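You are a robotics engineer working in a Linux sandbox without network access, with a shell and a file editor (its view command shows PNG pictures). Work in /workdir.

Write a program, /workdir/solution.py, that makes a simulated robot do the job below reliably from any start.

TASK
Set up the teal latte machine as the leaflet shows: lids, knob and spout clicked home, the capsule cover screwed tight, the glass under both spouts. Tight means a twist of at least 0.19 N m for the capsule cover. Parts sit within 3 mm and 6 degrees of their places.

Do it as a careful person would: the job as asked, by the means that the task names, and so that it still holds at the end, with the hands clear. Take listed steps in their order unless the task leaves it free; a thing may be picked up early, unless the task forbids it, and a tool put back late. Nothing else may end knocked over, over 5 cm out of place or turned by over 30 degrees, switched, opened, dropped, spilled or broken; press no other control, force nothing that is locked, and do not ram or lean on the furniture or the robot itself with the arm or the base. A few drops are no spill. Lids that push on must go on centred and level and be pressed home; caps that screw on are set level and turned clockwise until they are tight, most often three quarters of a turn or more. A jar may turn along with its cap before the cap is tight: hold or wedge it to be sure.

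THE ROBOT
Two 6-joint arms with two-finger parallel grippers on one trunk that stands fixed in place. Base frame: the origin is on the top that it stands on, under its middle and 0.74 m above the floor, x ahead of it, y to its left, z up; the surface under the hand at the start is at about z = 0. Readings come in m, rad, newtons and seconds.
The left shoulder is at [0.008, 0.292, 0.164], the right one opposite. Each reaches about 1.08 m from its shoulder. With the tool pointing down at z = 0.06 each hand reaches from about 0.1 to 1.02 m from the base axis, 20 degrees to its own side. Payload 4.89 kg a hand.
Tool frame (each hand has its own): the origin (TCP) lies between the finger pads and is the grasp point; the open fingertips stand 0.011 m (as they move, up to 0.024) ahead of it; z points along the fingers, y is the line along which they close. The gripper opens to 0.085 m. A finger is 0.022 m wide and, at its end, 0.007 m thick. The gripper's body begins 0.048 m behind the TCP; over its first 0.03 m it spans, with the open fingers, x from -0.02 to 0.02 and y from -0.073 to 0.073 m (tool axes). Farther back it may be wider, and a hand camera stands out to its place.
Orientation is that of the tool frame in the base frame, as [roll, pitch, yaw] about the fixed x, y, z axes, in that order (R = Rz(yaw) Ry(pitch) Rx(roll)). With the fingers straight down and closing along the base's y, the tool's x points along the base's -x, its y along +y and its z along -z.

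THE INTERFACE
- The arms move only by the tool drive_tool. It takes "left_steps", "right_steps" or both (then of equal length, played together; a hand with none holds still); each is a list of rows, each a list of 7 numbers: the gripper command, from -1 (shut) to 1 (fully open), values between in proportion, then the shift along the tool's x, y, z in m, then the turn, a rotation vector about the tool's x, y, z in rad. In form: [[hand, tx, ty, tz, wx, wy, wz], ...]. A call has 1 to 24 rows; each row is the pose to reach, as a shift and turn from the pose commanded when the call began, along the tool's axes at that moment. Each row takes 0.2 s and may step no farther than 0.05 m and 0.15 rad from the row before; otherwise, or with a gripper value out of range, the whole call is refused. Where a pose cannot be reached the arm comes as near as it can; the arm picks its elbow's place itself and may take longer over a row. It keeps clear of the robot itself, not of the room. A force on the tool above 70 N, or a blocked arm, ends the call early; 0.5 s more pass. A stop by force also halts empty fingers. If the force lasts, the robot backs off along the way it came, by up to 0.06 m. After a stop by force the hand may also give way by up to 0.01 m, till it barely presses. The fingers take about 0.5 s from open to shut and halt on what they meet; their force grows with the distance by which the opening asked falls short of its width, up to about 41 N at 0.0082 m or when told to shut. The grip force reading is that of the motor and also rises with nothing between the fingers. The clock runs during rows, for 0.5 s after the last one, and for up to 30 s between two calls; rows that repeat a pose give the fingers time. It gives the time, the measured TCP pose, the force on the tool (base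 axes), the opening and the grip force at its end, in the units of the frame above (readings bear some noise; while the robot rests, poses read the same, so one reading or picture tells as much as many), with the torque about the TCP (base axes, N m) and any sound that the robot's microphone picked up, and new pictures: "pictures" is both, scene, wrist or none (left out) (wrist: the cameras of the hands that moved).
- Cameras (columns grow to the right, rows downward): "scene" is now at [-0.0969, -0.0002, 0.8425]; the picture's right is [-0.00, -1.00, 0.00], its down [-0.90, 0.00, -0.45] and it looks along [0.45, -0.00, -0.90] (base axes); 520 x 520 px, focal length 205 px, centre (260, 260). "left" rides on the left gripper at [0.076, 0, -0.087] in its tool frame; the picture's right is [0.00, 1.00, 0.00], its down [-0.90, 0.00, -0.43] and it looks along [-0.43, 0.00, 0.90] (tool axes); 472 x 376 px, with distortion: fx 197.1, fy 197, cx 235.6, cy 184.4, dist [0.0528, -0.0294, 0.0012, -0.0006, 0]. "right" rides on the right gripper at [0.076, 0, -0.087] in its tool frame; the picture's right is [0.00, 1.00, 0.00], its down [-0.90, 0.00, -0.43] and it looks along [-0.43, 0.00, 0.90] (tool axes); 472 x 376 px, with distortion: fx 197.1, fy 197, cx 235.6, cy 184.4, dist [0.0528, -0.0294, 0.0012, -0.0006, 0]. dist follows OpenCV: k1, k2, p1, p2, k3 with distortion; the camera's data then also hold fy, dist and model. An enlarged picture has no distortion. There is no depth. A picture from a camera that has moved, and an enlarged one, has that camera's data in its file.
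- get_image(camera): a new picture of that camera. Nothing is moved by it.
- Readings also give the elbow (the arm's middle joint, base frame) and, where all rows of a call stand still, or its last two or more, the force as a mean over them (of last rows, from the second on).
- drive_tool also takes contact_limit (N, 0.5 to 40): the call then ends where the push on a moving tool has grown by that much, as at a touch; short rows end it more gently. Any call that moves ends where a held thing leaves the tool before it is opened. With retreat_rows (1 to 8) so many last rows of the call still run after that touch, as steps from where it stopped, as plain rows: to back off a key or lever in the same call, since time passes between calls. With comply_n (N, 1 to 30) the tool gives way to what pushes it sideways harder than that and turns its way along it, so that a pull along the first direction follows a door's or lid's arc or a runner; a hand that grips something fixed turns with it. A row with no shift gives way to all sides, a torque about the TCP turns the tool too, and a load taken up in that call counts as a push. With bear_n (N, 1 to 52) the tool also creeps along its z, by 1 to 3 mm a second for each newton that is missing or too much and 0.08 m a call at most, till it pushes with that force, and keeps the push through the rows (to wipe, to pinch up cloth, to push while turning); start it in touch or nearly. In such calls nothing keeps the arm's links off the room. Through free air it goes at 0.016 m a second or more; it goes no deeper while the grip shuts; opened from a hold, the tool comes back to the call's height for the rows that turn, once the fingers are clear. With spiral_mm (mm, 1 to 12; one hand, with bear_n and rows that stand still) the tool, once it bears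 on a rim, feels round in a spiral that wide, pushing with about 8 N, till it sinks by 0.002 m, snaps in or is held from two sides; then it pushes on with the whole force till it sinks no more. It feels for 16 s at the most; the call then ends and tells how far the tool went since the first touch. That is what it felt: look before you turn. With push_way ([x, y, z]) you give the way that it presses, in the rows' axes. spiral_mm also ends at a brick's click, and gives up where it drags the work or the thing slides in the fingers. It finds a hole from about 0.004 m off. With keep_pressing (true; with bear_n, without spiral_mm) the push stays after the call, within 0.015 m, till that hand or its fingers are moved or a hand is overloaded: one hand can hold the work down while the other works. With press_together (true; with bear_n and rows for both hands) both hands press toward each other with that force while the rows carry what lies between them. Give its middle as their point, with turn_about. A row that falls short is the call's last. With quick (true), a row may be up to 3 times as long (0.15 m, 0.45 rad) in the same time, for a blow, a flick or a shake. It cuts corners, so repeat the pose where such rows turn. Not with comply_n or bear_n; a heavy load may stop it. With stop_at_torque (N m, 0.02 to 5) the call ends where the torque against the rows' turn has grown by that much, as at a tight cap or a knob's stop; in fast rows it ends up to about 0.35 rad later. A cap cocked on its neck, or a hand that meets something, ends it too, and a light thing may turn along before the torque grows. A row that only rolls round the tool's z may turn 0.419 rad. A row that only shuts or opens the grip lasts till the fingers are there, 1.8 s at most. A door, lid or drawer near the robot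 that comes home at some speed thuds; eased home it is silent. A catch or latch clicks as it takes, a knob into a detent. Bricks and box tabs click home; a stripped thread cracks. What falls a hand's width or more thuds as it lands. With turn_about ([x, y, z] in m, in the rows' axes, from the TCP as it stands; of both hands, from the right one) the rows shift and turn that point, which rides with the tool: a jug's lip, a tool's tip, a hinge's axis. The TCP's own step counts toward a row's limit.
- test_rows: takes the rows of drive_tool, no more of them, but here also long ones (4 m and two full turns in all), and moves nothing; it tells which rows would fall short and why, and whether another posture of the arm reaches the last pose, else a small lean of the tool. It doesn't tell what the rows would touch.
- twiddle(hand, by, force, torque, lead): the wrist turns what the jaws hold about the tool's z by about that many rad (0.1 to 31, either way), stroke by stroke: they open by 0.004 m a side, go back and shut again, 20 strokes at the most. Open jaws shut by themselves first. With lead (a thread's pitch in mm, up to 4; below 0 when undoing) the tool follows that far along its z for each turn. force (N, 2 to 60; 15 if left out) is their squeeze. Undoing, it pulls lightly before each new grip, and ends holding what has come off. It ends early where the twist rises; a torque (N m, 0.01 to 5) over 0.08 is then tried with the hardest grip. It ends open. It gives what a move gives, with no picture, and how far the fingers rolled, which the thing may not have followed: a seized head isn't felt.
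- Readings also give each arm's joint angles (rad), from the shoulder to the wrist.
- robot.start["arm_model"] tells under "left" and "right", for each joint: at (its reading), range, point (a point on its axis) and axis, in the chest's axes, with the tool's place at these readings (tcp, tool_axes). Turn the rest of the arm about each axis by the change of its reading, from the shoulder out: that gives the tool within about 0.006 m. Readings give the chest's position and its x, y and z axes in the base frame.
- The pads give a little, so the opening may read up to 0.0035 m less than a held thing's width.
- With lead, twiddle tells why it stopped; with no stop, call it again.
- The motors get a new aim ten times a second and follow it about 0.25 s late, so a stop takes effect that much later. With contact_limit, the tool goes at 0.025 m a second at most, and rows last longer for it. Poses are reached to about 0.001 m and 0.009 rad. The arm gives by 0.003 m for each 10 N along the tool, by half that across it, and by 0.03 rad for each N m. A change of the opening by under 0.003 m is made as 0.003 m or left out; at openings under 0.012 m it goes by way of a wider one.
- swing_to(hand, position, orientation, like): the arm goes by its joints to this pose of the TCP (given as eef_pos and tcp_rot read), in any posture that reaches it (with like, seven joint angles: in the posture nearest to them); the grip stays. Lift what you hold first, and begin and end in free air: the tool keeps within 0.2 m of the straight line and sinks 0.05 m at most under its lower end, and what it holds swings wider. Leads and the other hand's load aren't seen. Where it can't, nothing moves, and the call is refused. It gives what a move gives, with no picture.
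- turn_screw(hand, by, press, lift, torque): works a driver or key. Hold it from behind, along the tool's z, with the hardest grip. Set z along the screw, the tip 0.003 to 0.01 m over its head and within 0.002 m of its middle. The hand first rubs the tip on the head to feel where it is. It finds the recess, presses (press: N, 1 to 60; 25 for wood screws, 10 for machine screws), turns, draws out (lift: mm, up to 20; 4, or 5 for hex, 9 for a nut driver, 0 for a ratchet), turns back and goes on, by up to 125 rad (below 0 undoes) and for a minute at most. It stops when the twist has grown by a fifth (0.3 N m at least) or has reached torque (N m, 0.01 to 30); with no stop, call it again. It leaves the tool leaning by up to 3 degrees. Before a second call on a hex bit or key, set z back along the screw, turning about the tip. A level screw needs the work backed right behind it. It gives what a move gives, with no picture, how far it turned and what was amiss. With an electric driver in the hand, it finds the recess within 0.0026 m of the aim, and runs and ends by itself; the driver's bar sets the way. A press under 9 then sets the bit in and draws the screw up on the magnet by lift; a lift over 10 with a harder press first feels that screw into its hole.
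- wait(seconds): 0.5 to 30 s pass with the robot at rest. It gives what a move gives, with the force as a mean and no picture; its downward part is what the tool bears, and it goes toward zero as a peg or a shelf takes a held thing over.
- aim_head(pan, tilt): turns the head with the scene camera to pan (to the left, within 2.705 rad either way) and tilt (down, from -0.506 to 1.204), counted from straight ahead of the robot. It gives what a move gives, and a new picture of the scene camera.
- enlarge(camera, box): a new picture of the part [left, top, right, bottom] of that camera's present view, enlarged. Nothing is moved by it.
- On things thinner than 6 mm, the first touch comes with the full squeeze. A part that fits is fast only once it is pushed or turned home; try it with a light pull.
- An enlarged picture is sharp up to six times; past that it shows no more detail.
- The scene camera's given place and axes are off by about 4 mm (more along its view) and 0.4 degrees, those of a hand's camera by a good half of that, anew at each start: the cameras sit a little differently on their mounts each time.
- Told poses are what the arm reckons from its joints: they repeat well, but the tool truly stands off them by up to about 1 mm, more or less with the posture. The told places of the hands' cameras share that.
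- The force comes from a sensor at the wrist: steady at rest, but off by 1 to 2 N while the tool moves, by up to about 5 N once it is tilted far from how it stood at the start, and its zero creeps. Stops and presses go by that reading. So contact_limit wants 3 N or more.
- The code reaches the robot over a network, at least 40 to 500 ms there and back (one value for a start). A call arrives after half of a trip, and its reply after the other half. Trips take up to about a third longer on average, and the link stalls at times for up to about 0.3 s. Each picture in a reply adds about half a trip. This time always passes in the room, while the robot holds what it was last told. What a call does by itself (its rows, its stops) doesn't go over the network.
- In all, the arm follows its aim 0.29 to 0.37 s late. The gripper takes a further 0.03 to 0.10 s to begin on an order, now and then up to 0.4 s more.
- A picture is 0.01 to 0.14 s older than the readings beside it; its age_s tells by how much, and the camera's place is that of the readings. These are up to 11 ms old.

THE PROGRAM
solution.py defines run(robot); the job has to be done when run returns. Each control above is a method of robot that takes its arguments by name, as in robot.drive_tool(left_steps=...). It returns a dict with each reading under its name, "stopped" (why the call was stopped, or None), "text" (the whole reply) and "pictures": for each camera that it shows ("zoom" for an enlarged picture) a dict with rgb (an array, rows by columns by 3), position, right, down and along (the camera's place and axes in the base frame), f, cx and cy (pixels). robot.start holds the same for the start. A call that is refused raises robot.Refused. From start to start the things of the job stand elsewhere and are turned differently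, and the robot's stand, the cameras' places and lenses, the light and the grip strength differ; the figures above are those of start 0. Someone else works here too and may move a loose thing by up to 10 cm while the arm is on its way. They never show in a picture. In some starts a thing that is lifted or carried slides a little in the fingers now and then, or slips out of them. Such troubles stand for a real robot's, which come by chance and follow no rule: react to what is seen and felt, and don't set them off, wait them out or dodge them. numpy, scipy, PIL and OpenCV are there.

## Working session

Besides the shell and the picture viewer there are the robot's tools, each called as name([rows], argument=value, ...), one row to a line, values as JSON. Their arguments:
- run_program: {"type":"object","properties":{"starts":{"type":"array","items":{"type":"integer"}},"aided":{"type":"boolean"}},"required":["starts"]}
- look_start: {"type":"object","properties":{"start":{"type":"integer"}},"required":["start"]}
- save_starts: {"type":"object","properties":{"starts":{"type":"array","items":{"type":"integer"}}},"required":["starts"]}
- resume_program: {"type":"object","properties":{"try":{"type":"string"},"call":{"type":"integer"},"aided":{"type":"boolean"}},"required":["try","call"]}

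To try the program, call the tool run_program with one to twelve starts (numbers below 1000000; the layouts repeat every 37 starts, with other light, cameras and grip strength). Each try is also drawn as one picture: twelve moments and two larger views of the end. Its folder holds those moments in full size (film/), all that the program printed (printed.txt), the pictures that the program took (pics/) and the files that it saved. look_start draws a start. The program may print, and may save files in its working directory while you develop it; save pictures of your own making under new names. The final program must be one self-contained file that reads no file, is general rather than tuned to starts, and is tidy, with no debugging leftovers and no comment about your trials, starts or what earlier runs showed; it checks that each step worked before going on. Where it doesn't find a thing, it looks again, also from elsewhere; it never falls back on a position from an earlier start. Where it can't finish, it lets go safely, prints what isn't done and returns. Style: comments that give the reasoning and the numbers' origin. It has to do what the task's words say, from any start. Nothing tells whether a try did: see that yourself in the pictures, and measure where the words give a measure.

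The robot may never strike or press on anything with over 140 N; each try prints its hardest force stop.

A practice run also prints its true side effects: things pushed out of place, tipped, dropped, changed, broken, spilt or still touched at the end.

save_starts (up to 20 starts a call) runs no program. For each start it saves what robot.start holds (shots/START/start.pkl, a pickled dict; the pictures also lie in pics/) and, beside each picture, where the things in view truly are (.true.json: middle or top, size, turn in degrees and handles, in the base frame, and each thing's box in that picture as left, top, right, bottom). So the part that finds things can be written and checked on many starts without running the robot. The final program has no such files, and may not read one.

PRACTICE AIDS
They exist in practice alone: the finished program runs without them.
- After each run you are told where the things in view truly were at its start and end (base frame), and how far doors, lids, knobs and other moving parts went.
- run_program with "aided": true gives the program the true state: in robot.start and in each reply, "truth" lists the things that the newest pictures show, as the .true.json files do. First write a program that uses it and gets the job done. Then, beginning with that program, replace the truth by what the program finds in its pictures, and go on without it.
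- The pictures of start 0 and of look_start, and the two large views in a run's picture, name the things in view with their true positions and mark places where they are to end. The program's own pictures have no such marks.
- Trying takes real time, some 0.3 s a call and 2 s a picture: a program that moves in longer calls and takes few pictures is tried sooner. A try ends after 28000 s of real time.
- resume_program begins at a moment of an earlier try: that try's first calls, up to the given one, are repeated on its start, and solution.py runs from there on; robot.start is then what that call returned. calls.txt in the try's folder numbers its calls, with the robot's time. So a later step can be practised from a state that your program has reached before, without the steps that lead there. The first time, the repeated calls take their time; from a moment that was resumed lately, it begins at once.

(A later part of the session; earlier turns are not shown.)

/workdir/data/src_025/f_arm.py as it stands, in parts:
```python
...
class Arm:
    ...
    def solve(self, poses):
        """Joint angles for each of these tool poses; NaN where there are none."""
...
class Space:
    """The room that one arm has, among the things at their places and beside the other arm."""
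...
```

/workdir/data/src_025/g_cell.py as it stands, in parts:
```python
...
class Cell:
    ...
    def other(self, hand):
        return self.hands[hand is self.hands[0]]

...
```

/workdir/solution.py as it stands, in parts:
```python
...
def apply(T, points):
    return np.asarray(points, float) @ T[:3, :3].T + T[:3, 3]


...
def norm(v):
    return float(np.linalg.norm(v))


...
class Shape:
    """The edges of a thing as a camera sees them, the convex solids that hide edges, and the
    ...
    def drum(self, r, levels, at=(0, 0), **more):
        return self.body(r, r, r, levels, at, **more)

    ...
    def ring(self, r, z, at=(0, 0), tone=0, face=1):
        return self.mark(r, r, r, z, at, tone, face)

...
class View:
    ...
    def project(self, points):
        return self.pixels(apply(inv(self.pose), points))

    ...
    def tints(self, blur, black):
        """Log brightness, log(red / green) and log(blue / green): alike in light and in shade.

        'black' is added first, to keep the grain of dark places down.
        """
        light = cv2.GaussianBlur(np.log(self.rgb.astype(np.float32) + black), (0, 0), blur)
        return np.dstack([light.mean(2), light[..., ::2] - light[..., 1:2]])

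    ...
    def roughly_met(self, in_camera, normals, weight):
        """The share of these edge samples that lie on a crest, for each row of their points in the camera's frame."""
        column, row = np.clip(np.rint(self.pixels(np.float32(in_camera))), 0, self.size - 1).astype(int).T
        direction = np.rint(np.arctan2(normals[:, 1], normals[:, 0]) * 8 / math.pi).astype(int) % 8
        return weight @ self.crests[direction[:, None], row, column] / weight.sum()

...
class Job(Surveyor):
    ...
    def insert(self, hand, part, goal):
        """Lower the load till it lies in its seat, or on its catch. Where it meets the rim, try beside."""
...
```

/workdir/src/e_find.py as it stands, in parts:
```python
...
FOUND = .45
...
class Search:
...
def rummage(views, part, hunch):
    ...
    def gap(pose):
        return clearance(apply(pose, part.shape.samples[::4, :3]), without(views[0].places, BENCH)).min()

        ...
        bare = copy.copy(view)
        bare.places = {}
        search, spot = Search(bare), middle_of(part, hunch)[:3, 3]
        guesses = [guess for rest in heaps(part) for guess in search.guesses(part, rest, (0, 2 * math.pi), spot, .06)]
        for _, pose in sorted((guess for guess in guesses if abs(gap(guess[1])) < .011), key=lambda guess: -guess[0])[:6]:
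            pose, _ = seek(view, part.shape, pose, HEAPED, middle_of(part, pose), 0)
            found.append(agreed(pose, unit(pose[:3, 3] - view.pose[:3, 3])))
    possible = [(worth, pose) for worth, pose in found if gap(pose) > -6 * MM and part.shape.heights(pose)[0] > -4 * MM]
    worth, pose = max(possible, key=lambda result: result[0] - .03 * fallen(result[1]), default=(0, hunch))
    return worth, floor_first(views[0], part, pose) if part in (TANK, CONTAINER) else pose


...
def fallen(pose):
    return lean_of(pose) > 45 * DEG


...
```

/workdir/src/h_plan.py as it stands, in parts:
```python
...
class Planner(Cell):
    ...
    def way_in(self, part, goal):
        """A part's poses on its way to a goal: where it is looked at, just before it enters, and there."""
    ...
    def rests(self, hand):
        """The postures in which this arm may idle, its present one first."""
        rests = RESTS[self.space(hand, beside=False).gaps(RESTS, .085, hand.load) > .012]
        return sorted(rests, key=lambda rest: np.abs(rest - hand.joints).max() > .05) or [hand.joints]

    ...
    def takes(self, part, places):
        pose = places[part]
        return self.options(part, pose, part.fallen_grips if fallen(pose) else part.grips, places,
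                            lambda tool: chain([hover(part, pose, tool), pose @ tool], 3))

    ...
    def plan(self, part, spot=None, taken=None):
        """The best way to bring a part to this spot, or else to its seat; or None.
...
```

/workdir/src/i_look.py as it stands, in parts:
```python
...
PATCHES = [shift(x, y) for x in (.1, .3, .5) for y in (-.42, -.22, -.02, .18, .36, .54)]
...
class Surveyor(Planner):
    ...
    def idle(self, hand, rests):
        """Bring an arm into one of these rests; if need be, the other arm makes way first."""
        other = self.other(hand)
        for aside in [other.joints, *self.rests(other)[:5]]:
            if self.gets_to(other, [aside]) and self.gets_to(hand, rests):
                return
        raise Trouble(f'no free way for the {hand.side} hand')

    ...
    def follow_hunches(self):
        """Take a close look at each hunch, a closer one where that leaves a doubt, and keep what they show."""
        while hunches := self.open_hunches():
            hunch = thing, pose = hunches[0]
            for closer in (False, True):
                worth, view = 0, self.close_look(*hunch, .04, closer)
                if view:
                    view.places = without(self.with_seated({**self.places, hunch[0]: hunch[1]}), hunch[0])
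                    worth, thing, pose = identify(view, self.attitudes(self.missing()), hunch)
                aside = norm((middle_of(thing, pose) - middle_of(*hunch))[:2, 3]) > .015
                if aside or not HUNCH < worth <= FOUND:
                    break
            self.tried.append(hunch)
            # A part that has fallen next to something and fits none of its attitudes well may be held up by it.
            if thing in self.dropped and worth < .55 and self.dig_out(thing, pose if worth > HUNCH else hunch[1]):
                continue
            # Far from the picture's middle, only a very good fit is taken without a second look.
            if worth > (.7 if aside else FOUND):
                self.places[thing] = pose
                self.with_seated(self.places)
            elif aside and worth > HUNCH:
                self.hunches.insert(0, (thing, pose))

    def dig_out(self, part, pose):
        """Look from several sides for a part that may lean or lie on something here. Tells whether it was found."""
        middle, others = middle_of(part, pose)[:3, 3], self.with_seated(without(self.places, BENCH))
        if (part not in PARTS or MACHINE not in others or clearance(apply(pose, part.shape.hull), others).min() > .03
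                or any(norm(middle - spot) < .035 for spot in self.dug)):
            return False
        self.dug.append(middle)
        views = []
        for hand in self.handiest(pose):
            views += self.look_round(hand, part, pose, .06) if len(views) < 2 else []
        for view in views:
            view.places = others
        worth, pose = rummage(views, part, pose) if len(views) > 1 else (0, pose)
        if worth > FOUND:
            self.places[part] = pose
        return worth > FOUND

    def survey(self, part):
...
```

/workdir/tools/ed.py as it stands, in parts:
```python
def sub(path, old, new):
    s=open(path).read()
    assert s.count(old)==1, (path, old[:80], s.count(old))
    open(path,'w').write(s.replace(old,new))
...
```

```bash
cd /workdir && cat src/g_cell.py && cat src/j_job.py | head -150
```

```text
# -------------------------------------------------------------- the robot

class Trouble(Exception):
    """A step has not worked; the text tells what was seen or felt."""


class Hand(Arm):
    """An arm with its latest readings, its camera, and what it holds: (part, its pose in the tool)."""

    def __init__(self, side, start):
        super().__init__(start['arm_model'][side]['point'][0])
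        self.side = side
        self.opening = .085
        self.load = None
        self.read(start)
        self.camera = Camera(start['pictures'][side], self.pose)

    def read(self, reply):
        self.pose = shift(*reply[self.side + '_eef_pos'])
        self.pose[:3, :3] = Rotation.from_euler('xyz', reply[self.side + '_tcp_rot']).as_matrix()
        self.joints = np.delete(reply[self.side + '_joint angles'], 2)
        self.width = float(np.clip(reply[self.side + '_gripper_width'], 0, .085))
        self.force = np.array(reply[self.side + '_contact_force'], float)

    @property
    def load_pose(self):
        return self.pose @ self.load[1]

    @property
    def pads_yaw(self):
        """The heading of the pads' faces, across the line along which they close."""
        return math.atan2(-self.pose[0, 1], self.pose[1, 1])

    def carrying_to(self, pose):
        """The tool pose that brings the load to this pose."""
        return pose @ inv(self.load[1])


class Camera:
    """A camera's lens and whole picture, and how it rides on its carrier: as told, and the correction to that."""

    def __init__(self, picture, carrier):
        self.whole = {key: picture[key] for key in ('rgb', 'f', 'cx', 'cy')}
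        told = shift(*picture['position'])
        told[:3, :3] = Rotation.from_matrix(np.transpose([picture[k] for k in ('right', 'down', 'along')])).as_matrix()
        self.on_carrier = inv(carrier) @ told
        self.mount = np.zeros(6)


def eased(length):
    """Stops from 0 to 1 along a way that is this many full steps long, slower at both ends.

    The last stop comes twice: the arm lags by a third of a second, and readings are wanted at rest.
    """
    speeds = [min(1., .35 * (k + 1)) for k in range(int(length / 2) + 3)]
    count = next(n for n in range(1, len(speeds) + 1) if 2 * sum(speeds[:n]) >= length)
    steps = np.array(speeds[:count] + speeds[count - 1::-1] + [0])
    return np.cumsum(steps) / steps.sum()


class Cell:
    """The robot, and where the things are thought to be."""

    def __init__(self, robot):
        self.robot = robot
        self.hands = [Hand('left', robot.start), Hand('right', robot.start)]
        self.scene = Camera(robot.start['pictures']['scene'], np.eye(4))
        self.places = {BENCH: np.eye(4), MAST: np.eye(4)}
        self.seated = []
        # The parts that have fallen at some time, and so may lie in any attitude.
        self.dropped = set()
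        # (thing, pose) for where a missing thing may be: still to be looked at, and looked at in vain.
        self.hunches, self.tried = [], []
        # Where to search first. The arms' feet hide most from the scene camera.
        self.trail = [hand.base * hand.mirror for hand in self.hands]
        # Whether the part in work has clicked home or has been screwed tight.
        self.fast = False
        # After one hard stop, every move is made slowly and ends at a touch.
        self.wary = False

    def call(self, control, **arguments):
        try:
            reply = getattr(self.robot, control)(**arguments)
        except self.robot.Refused as refusal:
            raise Trouble(f'{control} was refused: {refusal}') from refusal
        for hand in self.hands:
            if hand.side + '_eef_pos' in reply:
                hand.read(reply)
        self.fast |= 'snap' in reply['text']
        self.wary |= 'passed its limit' in str(reply['stopped'])
        for hand in self.hands:
            stop = str(hand.side + '_steps' in arguments and reply['stopped'])
            hand.margin += .012 * ('on something' in stop)
            # Shut on a load, the fingers stand some 8 mm wider than they are asked to.
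            if hand.load and ('left the tool' in stop or hand.width < hand.opening + MM):
                part, pose, hand.load = hand.load[0], hand.load_pose, None
                # It has fallen into its seat, if it was over that, or else onto the bench.
                seat = self.places[part.host] @ part.seat if part.host in self.places else np.eye(4)
                over = norm(seat[:2, 3] - pose[:2, 3]) < .03
                self.dropped.add(part)
                self.lose(part, standing(*pose[:2, 3], yaw_of(pose), over * seat[2, 3]))
                raise Trouble(f'the {part.name} has slipped out of the fingers')
        return reply

    def other(self, hand):
        return self.hands[hand is self.hands[0]]

    def missing(self):
        held = [hand.load[0] for hand in self.hands if hand.load]
        return [thing for thing in (MACHINE, BLOCK, *PARTS) if thing not in (*self.places, *self.seated, *held)]

    def attitudes(self, things):
        """(thing, rest, span of headings) for each way in which these things may stand or lie.

        Much looks nearly the same turned by half, so each half turn counts as a way of its own.
        """
        return [(thing, rest, (start, min(start + math.pi, last))) for thing in things
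                for rest, (first, last) in thing.rests + thing.falls * (thing in self.dropped)
                for start in np.arange(first, max(last, first + DEG), math.pi)]

    def lose(self, thing, pose):
        """Give up a thing's place, with those of the parts on it, and search from this pose on."""
        stuck = [part for part in IN_BLOCK if part not in self.seated]
        for lost in (thing, *{MACHINE: self.seated, BLOCK: stuck}.get(thing, ())):
            self.places.pop(lost, None)
        self.hunches.append((thing, pose))
        self.trail = [pose[:3, 3]]

    def open_hunches(self):
        """The hunches that are still worth a look; the block's holes count among them."""
        holes = [(part, self.places[BLOCK] @ hole) for part, hole in IN_BLOCK.items() if BLOCK in self.places]
        return [(thing, pose) for thing, pose in holes + self.hunches
                if thing in self.missing() and vacant(thing, pose, self.places)
                and not any(other is thing and alike(thing, pose, there) for other, there in self.tried)]

    def with_seated(self, places):
        """Add to these places those of the parts that sit on the machine."""
        for part in self.seated:
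            if part.host in places:
                places.setdefault(part, places[part.host] @ part.seat)
        return places

    def space(self, hand, beside=True):
        """The hand's room among all that is known or suspected, with the other arm beside it or not."""
        places = self.with_seated({**dict(self.open_hunches()[::-1]), **self.places})
        return Space(hand, places, self.other(hand), self.other(hand).joints if beside else None)

    def drive(self, hand, poses, **options):
        """Play these tool poses as rows. Gives the last reply, at the first stop at the latest."""
        origin = hand.pose
        for first in range(0, len(poses), 24):
            steps = [inv(origin) @ pose for pose in poses[first:first + 24]]
            rows = [[hand.opening / .0425 - 1, *map(float, step[:3, 3]), *map(float, rotvec(step))] for step in steps]
            reply = self.call('drive_tool', **{hand.side + '_steps': rows}, **options)
            if reply['stopped']:
                break
            origin = origin @ steps[-1]
        return reply

    def line(self, hand, goal, step=.02, **options):
        """Go straight to the goal, by at most this step (m) a row."""
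        way = inv(hand.pose) @ goal
        length = max(norm(way[:3, 3]) / step, norm(rotvec(way)) / .1)
        return self.drive(hand, [between(hand.pose, goal, share) for share in eased(length)], **options)

    def go(self, hand, goal, step=.02, **options):
        """Go straight to the goal, where nothing should be in the way."""
        self.arrive(hand, goal, self.line(hand, goal, step, **(self.guard() | options)))

    def guard(self):
        """15 N is well above what the wrist's sensor is off by in a tilted, moving hand."""
        return dict(contact_limit=15) if self.wary else {}

    def arrive(self, hand, goal, reply):
        if reply['stopped']:
            raise Trouble(f'the {hand.side} hand was {reply["stopped"].split(";")[0]}')
        if norm(hand.pose[:3, 3] - goal[:3, 3]) > .01:
            raise Trouble(f'the {hand.side} hand fell short of its goal')

    def settle(self, hand, goal, point=(0, 0, 0), within=.2 * MM):
        """Work off what the joints' play leaves between the goal and this point of the tool."""
        for _ in range(4):
            if norm((apply(goal, point) - apply(hand.pose, point))[:2]) < within:
                break
            self.go(hand, goal)

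    def jaws(self, hand, opening):
        hand.opening = float(np.clip(opening, 0, .085))
        self.drive(hand, [hand.pose] * 2)

    def route(self, hand, joints, patience=200):
        """While a thing's place isn't known, the hand keeps above the tallest."""
        return self.space(hand).route(hand.joints, joints, hand.width, hand.load, .25 * bool(self.missing()), patience)

    def gets_to(self, hand, postures):
        """Go to the first of these postures to which there is a free way, and tell whether there was one."""
        for joints in postures:
            if np.abs(joints - hand.joints).max() < .01:
                return True
            if (way := self.route(hand, joints)) is not None:
                self.follow(hand, way, self.guard())
                return True
        return False

    def travel(self, hand, goal, feeling=0.):
        """Go to this tool pose by a way that is clear of everything. The planner has found one before, by chance.

        Within the distance 'feeling' of the goal the hand goes slowly and stops at a touch.
        """
        way = self.route(hand, hand.solve(goal)[0], 1000)
        if way is None:
            raise Trouble(f'no free way for the {hand.side} hand')
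        points = hand.links(way)[0][:, :3, 3]
        near = np.argmax(np.linalg.norm(points - points[-1], axis=1) < feeling) if feeling else len(way)
        for stretch, guard in ((way[:near + 1], self.guard()), (way[near:], dict(contact_limit=8))):
            if len(stretch) > 1:
                self.follow(hand, stretch, guard)

    def follow(self, hand, way, guard):
        poses = hand.links(way)[0]
        # Rows may step 0.05 m and 0.15 rad; a load is carried more gently.
        lengths = [max(norm(b[:3, 3] - a[:3, 3]) / (.03 if hand.load else .04), norm(rotvec(inv(a) @ b)) / .125)
                   for a, b in zip(poses, poses[1:])]
        along = np.r_[0, np.cumsum(lengths)]
        stops = eased(along[-1]) * along[-1]
        rows = hand.links(np.transpose([np.interp(stops, along, q) for q in way.T]))[0]
        self.arrive(hand, poses[-1], self.drive(hand, rows, **guard))

    def outlook(self, hand, joints=None, picture=None):
        """What this hand's camera (None: the scene camera) has in sight, as the arm stands or with these joints.

        Without a picture it serves to work out what would show.
        """
        camera, carrier, shapes, balls = hand.camera if hand else self.scene, np.eye(4), [], []
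        for each in self.hands:
            supposed = each is hand and joints is not None
            poses, links = each.links(joints if supposed else each.joints)
            pose = poses[0] if supposed else each.pose
            carrier = pose if each is hand else carrier
            balls.append(np.c_[links[0], each.RADII])
            shapes.append((hand_shape(round(each.width, 3)), pose))
            if each.load:
                shapes.append((each.load[0].shape, pose @ each.load[1]))
        return View(picture or camera.whole, carrier @ camera.on_carrier, camera.mount,
                    self.places, shapes, np.vstack(balls))

    def look(self, hand, points, margin=.012):
        """A picture by this hand's camera (None: the scene camera), enlarged to these points and a margin (m)."""
        view = self.outlook(hand)
        in_camera = apply(inv(view.pose), points)
        pixels, pad = view.pixels(in_camera), margin * view.f / max(in_camera[:, 2].min(), .05)
        low, high = np.clip(pixels.min(0) - pad, 0, view.size), np.clip(pixels.max(0) + pad, 0, view.size)
        # Enlarging by more than six shows no more detail.
        span = view.size * np.clip(((high - low) / view.size).max(), 1 / 6, 1)
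        corner = np.clip((low + high - span) / 2, 0, view.size - span)
        box = [int(round(edge)) for edge in (*corner, *(corner + span))]
        reply = self.call('enlarge', camera=hand.side if hand else 'scene', box=box)
        return self.outlook(hand, picture=reply['pictures']['zoom'])


# ---------------------------------------------------------------- the job

# Where a part lands on its seat's rim, it is tried at these offsets (m), in steps smaller than the tightest fit.
# The fingers centre it between them, so it is likelier to be off along the pads (x).
PECKS = sorted(((.9 * MM * (i + j % 2 / 2), .8 * MM * j) for i in range(-5, 5) for j in range(-3, 4)),
               key=lambda peck: math.hypot(peck[0] / 1.6, peck[1]))[:40]


class Job(Surveyor):

    # --- measuring

    def measure(self, hand, part, afresh=False):
        """Put a loose part's place right by a close look, or give it up if it isn't there."""
        pose = self.places[part]
        view = self.look(hand, apply(pose, part.shape.hull))
        view.places = without(self.places, part)
        # The tube, where it stands just in front of the lens, hides a whole part.
        if visible(view, part.shape, pose) < .2:
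            return
        if afresh:
            # From some sides it can't be told which way a lying part's mouth points.
            lying = [attitude for attitude in self.attitudes([part]) if fallen(attitude[1])]
            _, _, self.places[part] = identify(view, lying, (part, pose))
            if lean_of(inv(pose) @ self.places[part]) > 30 * DEG:
                raise Trouble(f'the {part.name} lies otherwise than it seemed')
        self.places[part], met = locate(view, part, pose)
        # The earlier look was good to 4 mm. A part that has been moved may still fit with some of its edges.
        if met < .45 or norm((middle_of(part, self.places[part]) - middle_of(part, pose))[:3, 3]) > 8 * MM:
            self.lose(part, pose)
            raise Trouble(f'the {part.name} does not show where it was')

    def measure_load(self, hand):
        """See how the load sits in the fingers, where it may have slid. If the picture doesn't tell, touch will."""
        part, pose = hand.load[0], hand.load_pose
        view = self.look(hand, apply(pose, part.shape.hull), .02)
        pads = hand.pose @ shift(z=fingertip(hand.width) - 7 * MM)
        found, met = seek(view, part.shape, pose, BY_ITS_HEAD if part in IN_BLOCK else IN_HAND, pads)
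        if met > .4 and visible(view, part.shape, pose) > .5:
            hand.load = part, inv(hand.pose) @ found

    def measure_seat(self, hand, part):
        """The seat as this camera sees it from here.

        The load is measured from the same place, so the errors of camera and arm cancel out.
        """
        host = self.places[part.host]
        reach = max(part.radius + .015, .045)
        mouth = apply(host @ part.seat, [(x, y, part.depth) for x in (-reach, reach) for y in (-reach, reach)])
        view = self.look(hand, mouth, 0)
        # By itself a dark or a clear host can mislead, so the machine is first fitted with all that sits on it.
        seen = inv(view.pose) @ host
        terms = [(view, thing.shape, lambda x, there=inv(host) @ self.places[thing]: seen @ nudge(x) @ there)
                 for thing in (MACHINE, *self.seated)]
        # A recess has edges only 3 mm apart in the picture, so a plain fit may settle on the wrong one.
        plain = fit(terms, AS_A_WHOLE, (5, 3, 2, 1.2, .8, .8))
        rivals = [fit(terms, AS_A_WHOLE, (2, 1.2, .8, .8), start)
                  for start in hunt(view, MACHINE.shape, self.places[MACHINE], 2 * AS_A_WHOLE, host)[:3]]
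        x, met = max([plain] + rivals, key=lambda result: result[1] + .02 * (result is plain))
        # If the machine has just been found anew, it is this picture that is poor.
        if met < .4 and not self.failures[MACHINE, part]:
            self.failures[MACHINE, part] += 1
            self.lose(MACHINE, self.places[MACHINE])
            raise Trouble('the machine does not show where it was')
        host = host @ nudge(x)
        closer, met = seek(view, part.host.shape, host, WITH_PLAY, host @ part.seat, doubt=.25)
        return self.seat_of(part, closer if met > SEEN else host)

    def measure_hole(self, hand, part, spot):
        """The hole in which a part is to wait: its own seat, if the spot lies that high, or else that in the block."""
        if spot[2, 3] > BLOCK.height:
            return self.measure_seat(hand, part)
        self.measure(hand, BLOCK)
        return self.places[BLOCK] @ IN_BLOCK[part]

    # --- taking

    def grasp(self, plan):
        part, hand, width, pose = plan.part, plan.hand, plan.grip.width, self.places[plan.part]
        self.idle(self.other(hand), [plan.rest])
        self.travel(hand, hover(part, pose, plan.tool))
        self.jaws(hand, opened(width))
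        self.measure(hand, part, afresh=fallen(pose) and lies_flat(part, pose))
        goal = self.places[part] @ plan.tool
        self.go(hand, hover(part, self.places[part], plan.tool))
        self.line(hand, goal, contact_limit=5)
        # The lowest grips leave only a millimetre under the fingers, so a touch at the very end is the bench.
        if norm(hand.pose[:3, 3] - goal[:3, 3]) > 3 * MM:
            self.lose(part, self.places[part])
            raise Trouble(f'the fingers met something on their way down to the {part.name}')
        # Someone may have moved it meanwhile, so the last look comes just before the fingers shut.
        self.measure(hand, part)
        pose = self.places[part]
        self.settle(hand, pose @ plan.tool, within=.4 * MM)
        # The capsule is thin and gets half the squeeze.
        self.jaws(hand, width - (4 * MM if part is CAPSULE else 10 * MM))
        if not hand.opening + MM < hand.width < width + 2 * MM:
            self.jaws(hand, opened(width))
            self.lose(part, pose)
            raise Trouble(f'the fingers did not meet the {part.name}')
        hand.load = part, inv(hand.pose) @ self.places.pop(part)

    def take(self, plan):
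        self.grasp(plan)
        self.go(plan.hand, hover(plan.part, plan.hand.load_pose, plan.tool), .012)
        self.measure_load(plan.hand)

    # --- placing

    def set_down(self, hand, spot):
        """Lower the load onto this spot of the bench till it touches, or into the hole there, and let go."""
        part = hand.load[0]
        self.travel(hand, hand.carrying_to(self.way_in(part, spot)[0]), .05)
        self.measure_load(hand)
        if on_bench(part, spot):
            self.go(hand, hand.carrying_to(raised(spot, 8 * MM)), 8 * MM, contact_limit=5)
            self.line(hand, hand.carrying_to(raised(spot, -.02)), 2 * MM, contact_limit=4)
        else:
            spot = standing(*self.measure_hole(hand, part, spot)[:2, 3], yaw_of(spot), spot[2, 3])
            self.insert(hand, part, spot)
        pose = kept_level(part, spot, hand.load_pose)
        try:
            self.let_go(hand)
        finally:
            self.places[part] = pose
            # What is laid on its side may roll or tip, and has to be found anew.
            if fallen(pose) or part in self.dropped:
                self.dropped.add(part)
                self.lose(part, pose)

    def put(self, plan):
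        part, hand = plan.part, plan.hand
        self.idle(self.other(hand), [plan.rest])
        # The machine may have been moved meanwhile, by up to 0.1 m.
        self.travel(hand, hand.carrying_to(self.way_in(part, self.seat_of(part) @ plan.spin)[0]), .11)
        self.measure_load(hand)
        goal = self.measure_seat(hand, part) @ plan.spin
        if part is GLASS:
            # It has only millimetres to spare over the grid's edge, and may have slid down in the fingers.
            self.go(hand, hand.carrying_to(self.way_in(part, goal)[0]), contact_limit=5)
        self.insert(hand, part, goal)
        try:
            if part is COVER:
                self.screw(hand)
            elif part.catch and plan.grip in part.grips:
                # The pads hold some 25 N along them before they slide.
                self.press(hand, 18)
        finally:
```

```bash
cd /workdir && sed -n 150,380p src/j_job.py; awk 'length>120 {print FILENAME": "FNR": "$0}' src/*.py
```

```text
        finally:
            # Whatever goes wrong now, a pull at the part would take its host along.
            self.let_go(hand)
        self.places[part] = goal
        self.finish(hand, part, shift(*self.places[MACHINE][:3, 1] * TRAY_OUT * (part is TRAY)) @ goal)

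    def finish(self, hand, part, home):
        """Bring a part that has entered its seat to this pose, and check it."""
        if part is TRAY:
            self.slide_tray(hand)
        elif part.catch and part is not COVER and not self.fast:
            # The spout may swing as the fingers let go, and once it has clicked it can't be turned any more.
            if part is SPOUT:
                self.check(hand, part, home, pressed=False)
            self.press_with_fingertips(hand, part)
        self.places[part] = home
        found = self.check(hand, part, home)
        # What looks the same turned by half counts as unturned, since further seats go by its axes.
        seat = self.places[part.host] @ part.seat
        self.places[part] = seat @ turn(z=yaw_of(inv(seat) @ found) * (part is COVER))
        self.seated.append(part)

    def insert(self, hand, part, goal):
        """Lower the load till it lies in its seat, or on its catch. Where it meets the rim, try beside."""
        def entered():
            """The glass just stands on the grid. Other parts must be about halfway from rim to catch."""
            slack = np.clip(.4 * (part.depth - part.catch), 2 * MM, 5 * MM) if part.depth else 5 * MM
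            return hand.load_pose[2, 3] - goal[2, 3] < part.catch + slack

        # A push far from the pads would tip the part in the fingers; a thin stem may rub as it goes in.
        limit = 7 if part in (TUBE, KNOB, SPOUT) and np.hypot(*inv(hand.load[1])[:2, 3]) < .035 else 4
        for peck in PECKS[:1] * 2 + PECKS[1:] * bool(part.depth):
            _, entry, there = self.way_in(part, shift(*apply(turn(z=hand.pads_yaw), (*peck, 0))) @ goal)
            self.go(hand, hand.carrying_to(entry), 8 * MM, contact_limit=5)
            self.settle(hand, hand.carrying_to(entry), hand.load[1][:3, 3])
            self.line(hand, hand.carrying_to(raised(there, -3 * MM)), 1.5 * MM, contact_limit=limit)
            if not entered():
                self.measure_load(hand)
            if entered():
                return
            self.go(hand, raised(hand.pose, entry[2, 3] - hand.load_pose[2, 3]), 5 * MM)
        raise Trouble(f'the {part.name} does not go into its seat')

    def press(self, hand, force):
        """Push down till there is a click or this force. The arm gives, so that 3 mm add 7 N."""
        start, free, asked = hand.pose, hand.force[2], 0
        while not self.fast and hand.force[2] - free < force and asked < (force / 2 + 3) * MM:
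            asked += 3 * MM
            if self.drive(hand, [raised(hand.pose, -k * MM) for k in (1, 2, 3, 3, 3)])['stopped']:
                return
        if asked:
            # Rows count from the pose that was asked for: this only takes the strain off the arm.
            self.line(hand, raised(hand.pose, asked - (start[2, 3] - hand.pose[2, 3])), 4 * MM)

    def press_with_fingertips(self, hand, part):
        """Push a part home from above, with more than the 45 N that the stiffest catch takes."""
        way = self.fingertip_press(hand, part)
        if way is None:
            raise Trouble(f'no room to press the {part.name} home')
        self.jaws(hand, 0)
        self.travel(hand, way[0])
        for _ in range(2):
            self.go(hand, raised(way[1], 6 * MM), contact_limit=5)
            self.line(hand, raised(way[1], -4 * MM), 1.5 * MM, contact_limit=4)
            self.press(hand, 50)
            self.go(hand, way[0])
            if self.fast:
                return

    def screw(self, hand):
        """Turn the cover till it is tight: 0.3 N m, half as much again as is asked for."""
        rolled = 0
        for _ in range(4):
            text = self.call('twiddle', hand=hand.side, by=6.3, force=25, torque=.3, lead=2)['text']
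            rolled += float(re.search(r'rolled: ([-\d.]+)', text)[1])
            if 'torque asked' in text:
                break
        self.fast = 'torque asked' in text and rolled > 1.5 * math.pi
        if not self.fast:
            # Tight after less than three quarters of a turn, it sits cocked; never tight, it has missed the thread.
            self.call('twiddle', hand=hand.side, by=-min(rolled, 9) - 2, force=25, lead=-2)
            raise Trouble('the capsule cover has not run down its thread')

    def let_go(self, hand):
        if hand.load:
            self.places[hand.load[0]], hand.load = hand.load_pose, None
        self.jaws(hand, opened(hand.width + MM))
        self.go(hand, backed(hand.pose), .012)

    def slide_tray(self, hand):
        way = self.tray_push(hand, self.places)
        if way is None:
            raise Trouble('no room to push the drip tray in')
        above, before, home = way
        self.jaws(hand, 0)
        self.travel(hand, above)
        self.go(hand, before, contact_limit=5)
        self.line(hand, between(before, home, 1.12), 2.5 * MM, contact_limit=5)
        self.go(hand, between(hand.pose, before, .3))
        self.go(hand, raised(hand.pose, .06))

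    def check(self, hand, part, goal, pressed=True):
        """See that a part has stayed in its seat, if need be by a second look from elsewhere. Gives its pose."""
        if hand.opening < .01:
            self.jaws(hand, .085)
        # The cover's handle may have come to point anywhere.
        spins = part.turns[:12] if part is COVER else [np.eye(4)]
        goal = goal if pressed else raised(goal, part.catch)
        view = self.look(hand, apply(goal, part.shape.hull))
        for again in (False, True):
            view = again and self.go_and_see(hand, part, goal, .012, distance=.25) or view
            pose = max((goal @ spin for spin in spins), key=lambda pose: refit(view, part.shape, pose, LET_GO[0])[1])
            found, met = seek(view, part.shape, pose, LET_GO, middle_of(part, pose), doubt=.08)
            off = inv(goal) @ found
            # Without a click, only its height can tell that a part is past its catch. The cover has to be tight.
            past = not (part.catch and pressed) or part is not COVER and off[2, 3] < part.catch / 2
            askew = lean_of(off) if len(part.turns) > 2 else norm(rotvec(off))
            placed = met > .4 and norm(off[:2, 3]) < 2.4 * MM and abs(off[2, 3]) < 3 * MM and askew < 4.5 * DEG
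            if placed and (past or self.fast):
                return found
        if self.fast:
            print(f'The {part.name} is fast, but the pictures do not show it squarely in its place.')
            return found
        self.places[part] = found
        if met < SEEN:
            self.lose(part, goal)
        raise Trouble(f'the {part.name} does not sit in its place')

    # --- the whole job

    def back_off(self):
        """Bring a hand that is among things out into free air: up, back along itself, or out of the bay."""
        for hand in self.hands:
            space = self.space(hand)
            here = space.gaps(hand.joints, hand.width, hand.load)[0]
            if here < .015 or hand.pose[2, 3] < .12:
                lines = [chain([hand.pose, shift(*length * way) @ hand.pose], 5)[1:]
                         for way in (UP, -hand.pose[:3, 2], np.array([-1, 0, .03])) for length in (.07, .03)]
                gaps = np.array([space.gaps(hand.solve(line), hand.width, hand.load) for line in lines])
                merits = np.where(gaps.min(1) > min(here, 0) - 2 * MM, gaps.sum(1), -np.inf)
                if np.isfinite(merits.max()):
                    self.line(hand, lines[merits.argmax()][-1], .01, contact_limit=10)

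    def choose(self, part):
        """The plan that puts a part in, or that makes way for it; if need be, with both arms out of the way."""
        for _ in range(2):
            if plan := self.plan(part) or self.detour(part):
                return plan
            self.retire(*self.hands)
        return None

    def home_of(self, part):
        """Where a part that has entered its seat, and is not held, has to end; or None."""
        for spin in part.turns if part in self.places else ():
            seat = self.places[part.host] @ part.seat
            x, y, z = apply(inv(seat), self.places[part][:3, 3])
            if (abs(x) < 4 * MM and -4 * MM - TRAY_OUT * (part is TRAY) < y < 4 * MM and z < part.catch + 3 * MM
                    and norm(rotvec(inv(seat @ spin) @ self.places[part])) < 10 * DEG):
                return seat @ spin
        return None

    def hand_on(self, plan, tries):
        """Bring a load to where it was to go, by what is known now; or else set it down, to be taken afresh."""
        onward = self.plan(plan.part, plan.spot, plan) if tries < (4 if plan.part in IN_BLOCK else 2) else None
        if onward and onward.spot is None:
            self.put(onward)
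        elif onward:
            self.idle(self.other(plan.hand), [onward.rest])
            self.set_down(plan.hand, onward.spot @ onward.spin)
        elif (spot := self.parking(plan.hand)) is not None:
            self.set_down(plan.hand, spot)
        else:
            self.retire(*self.hands)
            raise Trouble(f'no room to set the {plan.part.name} down')

    def install(self, part):
        """Take a part to its seat and bring it home, setting aside what is in the way."""
        plan, tries, troubles, troubled, self.fast = None, 0, 0, False, False
        for _ in range(30):
            try:
                if troubled:
                    self.back_off()
                troubled = False
                self.survey(part)
                if plan and plan.hand.load:
                    self.hand_on(plan, tries)
                # What will not go home at the second time is taken out and put in afresh.
                elif plan and (home := self.home_of(part)) is not None and (self.fast or tries < 2):
                    self.finish(plan.hand, part, home)
                else:
                    plan, tries = self.choose(part), 0
                    if not plan:
                        break
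                    self.take(plan)
            except Trouble as trouble:
                print(f'Trouble: {trouble}.')
                troubled, tries, troubles = True, tries + 1, troubles + 1
                if plan:
                    self.failures.update([(plan.hand, plan.grip), (plan.hand, plan.part)])
                if troubles > 12 or max(self.failures[MACHINE], self.failures[part]) > 2:
                    break
            if part in self.seated:
                return
        raise Trouble(f'the {part.name} could not be fitted')

    def wind_up(self):
        """Set down what is still held, and bring the hands clear."""
        self.wary |= bool(self.missing())
        for hand in sorted(self.hands, key=lambda hand: not hand.load):
            try:
                self.back_off()
                if hand.load and (spot := self.parking(hand)) is not None:
                    self.set_down(hand, spot)
                self.retire(hand)
            except Trouble as trouble:
                print(f'Trouble: {trouble}.')


def run(robot):
    job = Job(robot)
    try:
        for part in PARTS:
            job.install(part)
    except Exception as trouble:
        # Whatever the reason, the hands must not be left holding something, or among the things.
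        print(f'Giving up: {trouble}.')
    job.wind_up()
    left = [part.name for part in PARTS if part not in job.seated]
    print(f'Not fitted: {", ".join(left)}.' if left else 'The latte machine is set up.')
src/c_kit.py: 146:         """Note how it may come to lie, as (roll, pitch, spin about its own axis) in degrees, and how it is held then."""
src/c_kit.py: 228:             Shape().drum(4.3, [(0, 0), (111, 0)], edges='outline').drum(8.05, [(111, 0), (125, 0)]).ring(2, 125, tone=-1),
src/e_find.py: 123:                 met = self.view.roughly_met(points[some] + offsets[:, None] @ camera[:3, :3].T, normals[some], weight[some])
src/e_find.py: 252:         for _, pose in sorted((guess for guess in guesses if abs(gap(guess[1])) < .011), key=lambda guess: -guess[0])[:6]:
src/e_find.py: 270:         light = cv2.remap(view.tints(.8, 8), np.float32(view.project(apply(pose, wall))), None, cv2.INTER_LINEAR)[..., 0]
src/f_arm.py: 64:                  + [upper * k / 7 + .138 * side for k in range(1, 7)] + [upper + side * d for d in (.158, .11, .06, .01)]
src/h_plan.py: 15:                   ((0, -.25, 1.7), (0, -.7, 1.95), (-25, -.25, 1.7), (-25, -.7, 1.95), (20, -.15, 1.55), (25, -.7, 1.95),
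src/h_plan.py: 117:                 strain = .15 * np.abs(roll) + 3 * np.maximum(np.abs(elbow - 1.7) - .7, 0) + 1.5 * np.maximum(pan - .8, 0)
src/h_plan.py: 155:                 beside[hand] = [(rest, Space(hand, {}, self.other(hand), rest)) for rest in self.rests(self.other(hand))]
src/h_plan.py: 166:             above, entry = hand.solve([takes[hand, plan.grip][2][0], self.way_in(part, goal @ plan.spin)[0] @ plan.tool])
src/i_look.py: 161:         # The room goes by the first picture, now with the camera's true pose: since then the leaflet may have been moved.
src/i_look.py: 229:         for patch in [None] + sorted(PATCHES, key=lambda patch: min(norm(patch[:3, 3] - point) for point in self.trail)):
```

```bash
cd /workdir && sed -n 143,150p src/c_kit.py && sed -n 225,232p src/c_kit.py && sed -n 60,67p src/f_arm.py && sed -n 10,20p src/h_plan.py && sed -n 112,120p src/h_plan.py && sed -n 150,170p src/h_plan.py && grep -n "failures" src/*.py && ls dev && cat dev/heap.py | head -40
```

```text
        self.fallen_grips = []

    def may_fall(self, attitudes, fallen_grips):
        """Note how it may come to lie, as (roll, pitch, spin about its own axis) in degrees, and how it is held then."""
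        self.fallen_grips = fallen_grips
        for roll, pitch, spin in np.multiply(attitudes, DEG):
            pose = turn(roll, pitch) @ turn(z=spin)
            points = apply(pose, self.shape.samples[:, :3])
FROTHING_LID = Part('frothing lid', frothing_lid_shape(), 2 * math.pi, ('cream',),
                    grips(55, 9, (0, 180)) + grips(76, 9, (90, 270), cost=2), CONTAINER, (0, 0, 89), 6, catch=2)
TUBE = Part('suction tube',
            Shape().drum(4.3, [(0, 0), (111, 0)], edges='outline').drum(8.05, [(111, 0), (125, 0)]).ring(2, 125, tone=-1),
            0, ('grey', 'cream'), grips(16, 112.5), FROTHING_LID, (14, 4, -81), 111)
KNOB = Part('froth knob',
            Shape().drum(14, [(0, 0), (20, 0), (22, 2)], edges='outline').ring(12, 22).ring(9, 0, face=-1),
            0, ('brown',), grips(28, 4), TUBE, (0, 0, 111), 14, catch=2)
        x = np.sin(roll)[:, None] * np.cross(link, z) - np.cos(roll)[:, None] * link
        end = upper + fore + self.ASIDE * side
        wrist = end + self.WRIST * link
        balls = ([0 * side + UP * d for d in (-.13, -.06, .01)] + [side * d for d in (.07, .138, .158)]
                 + [upper * k / 7 + .138 * side for k in range(1, 7)] + [upper + side * d for d in (.158, .11, .06, .01)]
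                 + [upper + fore * k / 7 + .007 * side for k in range(1, 7)]
                 + [end - side * d for d in (.127, .09, .05)] + [end + link * d for d in (-.02, .04)]
                 + [wrist + z * d for d in (-.02, .02, .05)])
PLAY = 6 * MM
# The tray is let into its bay this far out, so that the fingers stay in front of the machine.
TRAY_OUT = 26 * MM
# An idle arm holds its hand high: (pan in degrees towards the middle, lift, elbow).
RESTS = np.array([(pan * DEG, lift, elbow, lift + elbow, math.pi / 2, 0) for pan, lift, elbow in
                  ((0, -.25, 1.7), (0, -.7, 1.95), (-25, -.25, 1.7), (-25, -.7, 1.95), (20, -.15, 1.55), (25, -.7, 1.95),
                   (0, -.15, 1.35), (0, -1.05, 2.05), (25, -1.05, 2.05), (50, -1.05, 2.05), (20, .15, .9),
                   (45, -.1, 1.), (45, .25, .75), (45, -.4, 1.1), (60, -.05, .75), (60, .3, .5), (75, 0, .6))])


def opened(width):
            spins = [spin for spin, rise in zip(part.turns, rises) if rise[2] < -.3 and abs(rise[1]) < slope]
            lines = [line(spin @ grip.tool) for spin in spins]
            for hand in self.hands if lines else ():
                gaps = spaces[hand].line_gaps(lines, opened(grip.width))
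                pan, _, elbow, _, _, roll = hand.solve([poses[-1] for poses in lines]).T
                strain = .15 * np.abs(roll) + 3 * np.maximum(np.abs(elbow - 1.7) - .7, 0) + 1.5 * np.maximum(pan - .8, 0)
                costs = np.where(gaps > 2.5 * MM, .02 / np.maximum(gaps, 1e-4) + strain, np.inf)
                best = costs.argmin()
                if np.isfinite(costs[best]):
        takes = ({(taken.hand, taken.grip): (0, taken.tool @ inv(taken.grip.tool), [taken.hand.pose])} if taken
                 else self.takes(part, self.places))
        plans, beside = [], {}
        for (hand, grip), put in self.puts(part, goal, self.places, takes).items():
            if hand not in beside:
                beside[hand] = [(rest, Space(hand, {}, self.other(hand), rest)) for rest in self.rests(self.other(hand))]
            take = takes[hand, grip]
            cost = take[0] + put[0] + grip.cost + self.failures[hand, grip] ** 2 + self.failures[hand, part]
            joints = hand.solve(take[2] + put[2])
            clear = ((order, rest) for order, (rest, space) in enumerate(beside[hand])
                     if space.gaps(joints, .085).min() > 5 * MM)
            plans += [Plan(cost + .3 * order, part, hand, rest, grip, take[1] @ grip.tool, spot, put[1] @ inv(take[1]))
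                      for order, rest in itertools.islice(clear, 2)]
        feasible = []
        for plan in sorted(plans, key=lambda plan: plan.cost)[:8]:
            hand = plan.hand
            above, entry = hand.solve([takes[hand, plan.grip][2][0], self.way_in(part, goal @ plan.spin)[0] @ plan.tool])
            there, back = (Space(hand, places, self.other(hand), plan.rest)
                           for places in (self.places, without(self.places, part)))
            way = back.route(above, entry, plan.grip.width, (part, inv(plan.tool)))
            if way is not None and (taken or there.route(hand.joints, above, .085) is not None):
src/h_plan.py:48:        self.failures = Counter()
src/h_plan.py:157:            cost = take[0] + put[0] + grip.cost + self.failures[hand, grip] ** 2 + self.failures[hand, part]
src/i_look.py:245:            self.failures[thing] += 1
src/j_job.py:63:        if met < .4 and not self.failures[MACHINE, part]:
src/j_job.py:64:            self.failures[MACHINE, part] += 1
src/j_job.py:348:                    self.failures.update([(plan.hand, plan.grip), (plan.hand, plan.part)])
src/j_job.py:349:                if troubles > 12 or max(self.failures[MACHINE], self.failures[part]) > 2:
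aided.py
c1.py
cases.py
cases1.py
cases2.py
e1.py
e2.py
e3.py
e4.py
heap.py
log.py
m1.py
m2.py
m3.py
m4.py
m5.py
m6.py
mastlook.py
mkatt.py
names.py
only_survey.py
s1.py
s2.py
s3.py
sabo.py
slips.py
t1.py
t10.py
t11.py
t12.py
t13.py
t14.py
t15.py
t16.py
t17.py
t18.py
t19.py
t2.py
t20.py
t21.py
t22.py
t23.py
t24.py
t25.py
t26.py
t27.py
t28.py
t29.py
t3.py
t30.py
t31.py
t32.py
t33.py
t34.py
t35.py
t36.py
t4.py
t40.py
t41.py
t5.py
t50.py
t51.py
t52.py
t53.py
t54.py
t55.py
t56.py
t57.py
t58.py
t59.py
t6.py
t60.py
t61.py
t7.py
t70.py
t71.py
t72.py
t73.py
t74.py
t75.py
t76.py
t77.py
t78.py
t79.py
t8.py
t80.py
t81.py
t82.py
t83.py
t84.py
t85.py
t86.py
t87.py
t88.py
t89.py
t9.py
t90.py
t91.py
t92.py
t93.py
t94.py
t95.py
u1.py
u10.py
u11.py
u2.py
u3.py
u4.py
u5.py
u6.py
u7.py
u8.py
u9.py
v1.py
v2.py
v3.py
v4.py
v5.py
v6.py
v7.py
v8.py
v9.py
xlib.py

import random as _random
_R=_random.Random()
_put0=Job.put
def _put_and_drop(self,plan):
    part,hand=plan.part,plan.hand
    if part in DEV['doom']:
        DEV['doom'].remove(part)
        self.idle(self.other(hand),[plan.rest])
        M=self.places[MACHINE]
        for _ in range(60):
            side=_R.choice((-1,1))
            if _R.random()<.35: x,y=side*_R.uniform(.06,.12),_R.uniform(-.07,.07)
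            elif _R.random()<.6: x,y=side*(.143+_R.uniform(-.4,.5)*part.radius),_R.uniform(-.07,.07)
            else: x,y=side*_R.uniform(.05,.13),-.085-_R.uniform(-.4,.5)*part.radius
            spot=M@standing(x,y,_R.uniform(0,6.28),.028+_R.uniform(.005,.03))
            if clearance(apply(spot,part.shape.hull),without(self.places,BENCH)).min()<.004: continue
            q=hand.solve(hand.carrying_to(spot))[0]
            if self.space(hand).gaps(q,hand.width+.012,hand.load)[0]>.004 and self.route(hand,q) is not None:
                self.travel(hand,hand.carrying_to(spot))
                r=self.robot.drive_tool(**{hand.side+'_steps':[[min(.085,hand.width+.012)/.0425-1,0,0,0,0,0,0]]*6})
                hand.read(r)
                trace(f"#{DEV['n']} == SPILL {part.name} at {x*1e3:.0f} {y*1e3:.0f}")
                try: self.drive(hand,[hand.pose]*3)
                finally:
                    tr=[t for c in ('scene',hand.side) for t in self.robot.get_image(camera=c).get('truth') or [] if TRUE_NAMES.get(t['name']) is part]
                    DEV['spilt'].append(f"{part.name} -> "+(f"{np.round(apply(inv(M),tr[0]['centre'])*1e3).astype(int).tolist()} foot {tr[0]['foot_top_z'][0]*1e3:.0f} tilt {tr[0]['tilt']}" if tr else '?'))
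                    trace('    landed',DEV['spilt'][-1])
                break
    return _put0(self,plan)
Job.put=_put_and_drop
def print(*a):
    trace('>>>',*a)
    if 'slipped' not in a[0]: DEV['said'].append(a[0].replace('Trouble: the ',''))
def _run(robot):
    _R.seed(int(robot.start['pictures']['scene']['rgb'].sum()))
    DEV['doom']={p for p in PARTS if _R.random()<RATE and p is not GLASS}
    job=Job(robot)
    for part in PARTS:
        if part.host is MACHINE or part.host in job.seated:
```

```bash
cd /workdir && cat > /tmp/fix.py <<'EOF'
import sys; sys.path.insert(0,'tools')
from ed import *
sub('src/c_kit.py','''        """Note how it may come to lie, as (roll, pitch, spin about its own axis) in degrees, and how it is held then."""''',
'''        """Note how it may come to lie, as (roll, pitch, spin about its axis) in degrees, and how it is held then."""''')
sub('src/c_kit.py','''            Shape().drum(4.3, [(0, 0), (111, 0)], edges='outline').drum(8.05, [(111, 0), (125, 0)]).ring(2, 125, tone=-1),
            0,''','''            Shape().drum(4.3, [(0, 0), (111, 0)], edges='outline')
            .drum(8.05, [(111, 0), (125, 0)]).ring(2, 125, tone=-1),
            0,''')
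sub('src/e_find.py','''                met = self.view.roughly_met(points[some] + offsets[:, None] @ camera[:3, :3].T, normals[some], weight[some])
''','''                shifted = points[some] + offsets[:, None] @ camera[:3, :3].T
                met = self.view.roughly_met(shifted, normals[some], weight[some])
''')
sub('src/e_find.py','''        for _, pose in sorted((guess for guess in guesses if abs(gap(guess[1])) < .011), key=lambda guess: -guess[0])[:6]:
''','''        touching = [guess for guess in guesses if abs(gap(guess[1])) < .011]
        for _, pose in sorted(touching, key=lambda guess: -guess[0])[:6]:
''')
sub('src/e_find.py','''        light = cv2.remap(view.tints(.8, 8), np.float32(view.project(apply(pose, wall))), None, cv2.INTER_LINEAR)[..., 0]
''','''        pixels = np.float32(view.project(apply(pose, wall)))
        light = cv2.remap(view.tints(.8, 8), pixels, None, cv2.INTER_LINEAR)[..., 0]
''')
sub('src/e_find.py','''result[0] - .03 * fallen(result[1])''','''result[0] - .05 * fallen(result[1])''')
sub('src/f_arm.py','''                 + [upper * k / 7 + .138 * side for k in range(1, 7)] + [upper + side * d for d in (.158, .11, .06, .01)]
''','''                 + [upper * k / 7 + .138 * side for k in range(1, 7)]
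                 + [upper + side * d for d in (.158, .11, .06, .01)]
''')
sub('src/h_plan.py','''                  ((0, -.25, 1.7), (0, -.7, 1.95), (-25, -.25, 1.7), (-25, -.7, 1.95), (20, -.15, 1.55), (25, -.7, 1.95),
                   (0, -.15, 1.35), (0, -1.05, 2.05), (25, -1.05, 2.05), (50, -1.05, 2.05), (20, .15, .9),
                   (45, -.1, 1.), (45, .25, .75), (45, -.4, 1.1), (60, -.05, .75), (60, .3, .5), (75, 0, .6))])''',
'''                  ((0, -.25, 1.7), (0, -.7, 1.95), (-25, -.25, 1.7), (-25, -.7, 1.95), (20, -.15, 1.55),
                   (25, -.7, 1.95), (0, -.15, 1.35), (0, -1.05, 2.05), (25, -1.05, 2.05), (50, -1.05, 2.05),
                   (20, .15, .9), (45, -.1, 1.), (45, .25, .75), (45, -.4, 1.1), (60, -.05, .75), (60, .3, .5),
                   (75, 0, .6))])''')
sub('src/h_plan.py','''                strain = .15 * np.abs(roll) + 3 * np.maximum(np.abs(elbow - 1.7) - .7, 0) + 1.5 * np.maximum(pan - .8, 0)
''','''                strain = (.15 * np.abs(roll) + 3 * np.maximum(np.abs(elbow - 1.7) - .7, 0)
                          + 1.5 * np.maximum(pan - .8, 0))
''')
sub('src/h_plan.py','''                beside[hand] = [(rest, Space(hand, {}, self.other(hand), rest)) for rest in self.rests(self.other(hand))]
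''','''                other = self.other(hand)
                beside[hand] = [(rest, Space(hand, {}, other, rest)) for rest in self.rests(other)]
''')
sub('src/h_plan.py','''            above, entry = hand.solve([takes[hand, plan.grip][2][0], self.way_in(part, goal @ plan.spin)[0] @ plan.tool])
''','''            above, entry = hand.solve([takes[hand, plan.grip][2][0],
                                       self.way_in(part, goal @ plan.spin)[0] @ plan.tool])
''')
sub('src/i_look.py','''        # The room goes by the first picture, now with the camera's true pose: since then the leaflet may have been moved.
''','''        # The room goes by the first picture, now with the camera's true pose: the leaflet may have been moved since.
''')
sub('src/i_look.py','''        for patch in [None] + sorted(PATCHES, key=lambda patch: min(norm(patch[:3, 3] - point) for point in self.trail)):
''','''        patches = sorted(PATCHES, key=lambda patch: min(norm(patch[:3, 3] - point) for point in self.trail))
        for patch in [None] + patches:
''')
# fallen parts: stricter far from where they fell
sub('src/g_cell.py','''        self.trail = [hand.base * hand.mirror for hand in self.hands]
''','''        self.trail = [hand.base * hand.mirror for hand in self.hands]
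        self.last_seen = {}
''')
sub('src/g_cell.py','''        self.trail = [pose[:3, 3]]
''','''        self.trail = [pose[:3, 3]]
        self.last_seen[thing] = pose
''')
sub('src/i_look.py','''            if worth > (.7 if aside else FOUND):
''','''            if worth > (.7 if aside else self.convincing(thing, pose)):
''')
sub('src/i_look.py','''    def dig_out(self, part, pose):
''','''    def convincing(self, thing, pose, heaped=False):
        """The merit from which a fit is believed.

        With many attitudes to choose from, a fallen thing fits much else by up to 0.6. So until a whole search has
        failed, more is asked of it where it is heaped, or farther from where it fell than things slide or roll.
        """
        if thing not in self.dropped or self.failures[thing]:
            return FOUND
        far = norm((pose - self.last_seen[thing])[:2, 3]) > .25
        return .62 if far else .56 if heaped else FOUND

    def dig_out(self, part, pose):
''')
sub('src/i_look.py','''        if worth > FOUND:
            self.places[part] = pose
        return worth > FOUND
''','''        if worth > self.convincing(part, pose, heaped=True):
            self.places[part] = pose
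        return part in self.places
''')
EOF
python3 /tmp/fix.py && awk 'length>120 {print FILENAME": "FNR": "$0}' src/*.py; grep -n "dropped" src/*.py; python3 tools/build.py && python3 -c "import solution" && head -40 solution.py
```

```text
src/g_cell.py:73:        self.dropped = set()
src/g_cell.py:103:                self.dropped.add(part)
src/g_cell.py:121:                for rest, (first, last) in thing.rests + thing.falls * (thing in self.dropped)
src/i_look.py:196:            if thing in self.dropped and worth < .55 and self.dig_out(thing, pose if worth > HUNCH else hunch[1]):
src/i_look.py:211:        if thing not in self.dropped or self.failures[thing]:
src/i_look.py:251:                if part in self.dropped and part in self.missing() and MACHINE in self.places:
src/i_look.py:256:            self.dropped.add(thing)
src/j_job.py:129:            if fallen(pose) or part in self.dropped:
src/j_job.py:130:                self.dropped.add(part)
built 2537 lines
import copy
import functools
import itertools
import math
import re
from collections import Counter, namedtuple
from dataclasses import dataclass

import cv2
import numpy as np
from scipy.spatial.transform import Rotation

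MM = 1e-3
DEG = math.pi / 180
UP = np.array([0., 0., 1.])
# Turns a shift in mm and a rotation vector in degrees into m and rad.
MM_DEG = np.repeat([MM, DEG], 3)


# ------------------------------------------------------------------ poses
# A pose is a 4 x 4 matrix; lengths are in m, angles in rad.

def shift(x=0., y=0., z=0.):
    T = np.eye(4)
    T[:3, 3] = x, y, z
    return T


def turn(x=0., y=0., z=0.):
    """The pose that turns by this rotation vector."""
    T = np.eye(4)
    T[:3, :3] = cv2.Rodrigues(np.array([x, y, z], float))[0]
    return T


def nudge(v):
    """Shift v[:3] and rotation vector v[3:] as one pose."""
    return shift(*v[:3]) @ turn(*v[3:6])
```

```bash
cd /workdir && cat > /tmp/fix2.py <<'EOF'
import sys; sys.path.insert(0,'tools')
from ed import *
sub('src/a_geom.py','''import copy
''','''"""Set up the latte machine, part by part in the leaflet's order.

Each thing has a model of its edges, which is fitted to the pictures; the machine also serves to calibrate the cameras.
A planner picks the hand, the grip and a free way, and sets a part aside where it has to be taken otherwise. Load and
seat are measured from the same place, the part is lowered by touch and pressed or screwed home, and a last picture
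confirms it. What has slipped or has been moved is searched for and taken anew.
"""
import copy
''')
EOF
python3 /tmp/fix2.py && awk 'length>120 {print FILENAME": "FNR": "$0}' src/*.py; python3 tools/build.py && python3 -c "import solution" && cp -r src data/src_027
```

```text
built 2544 lines
```

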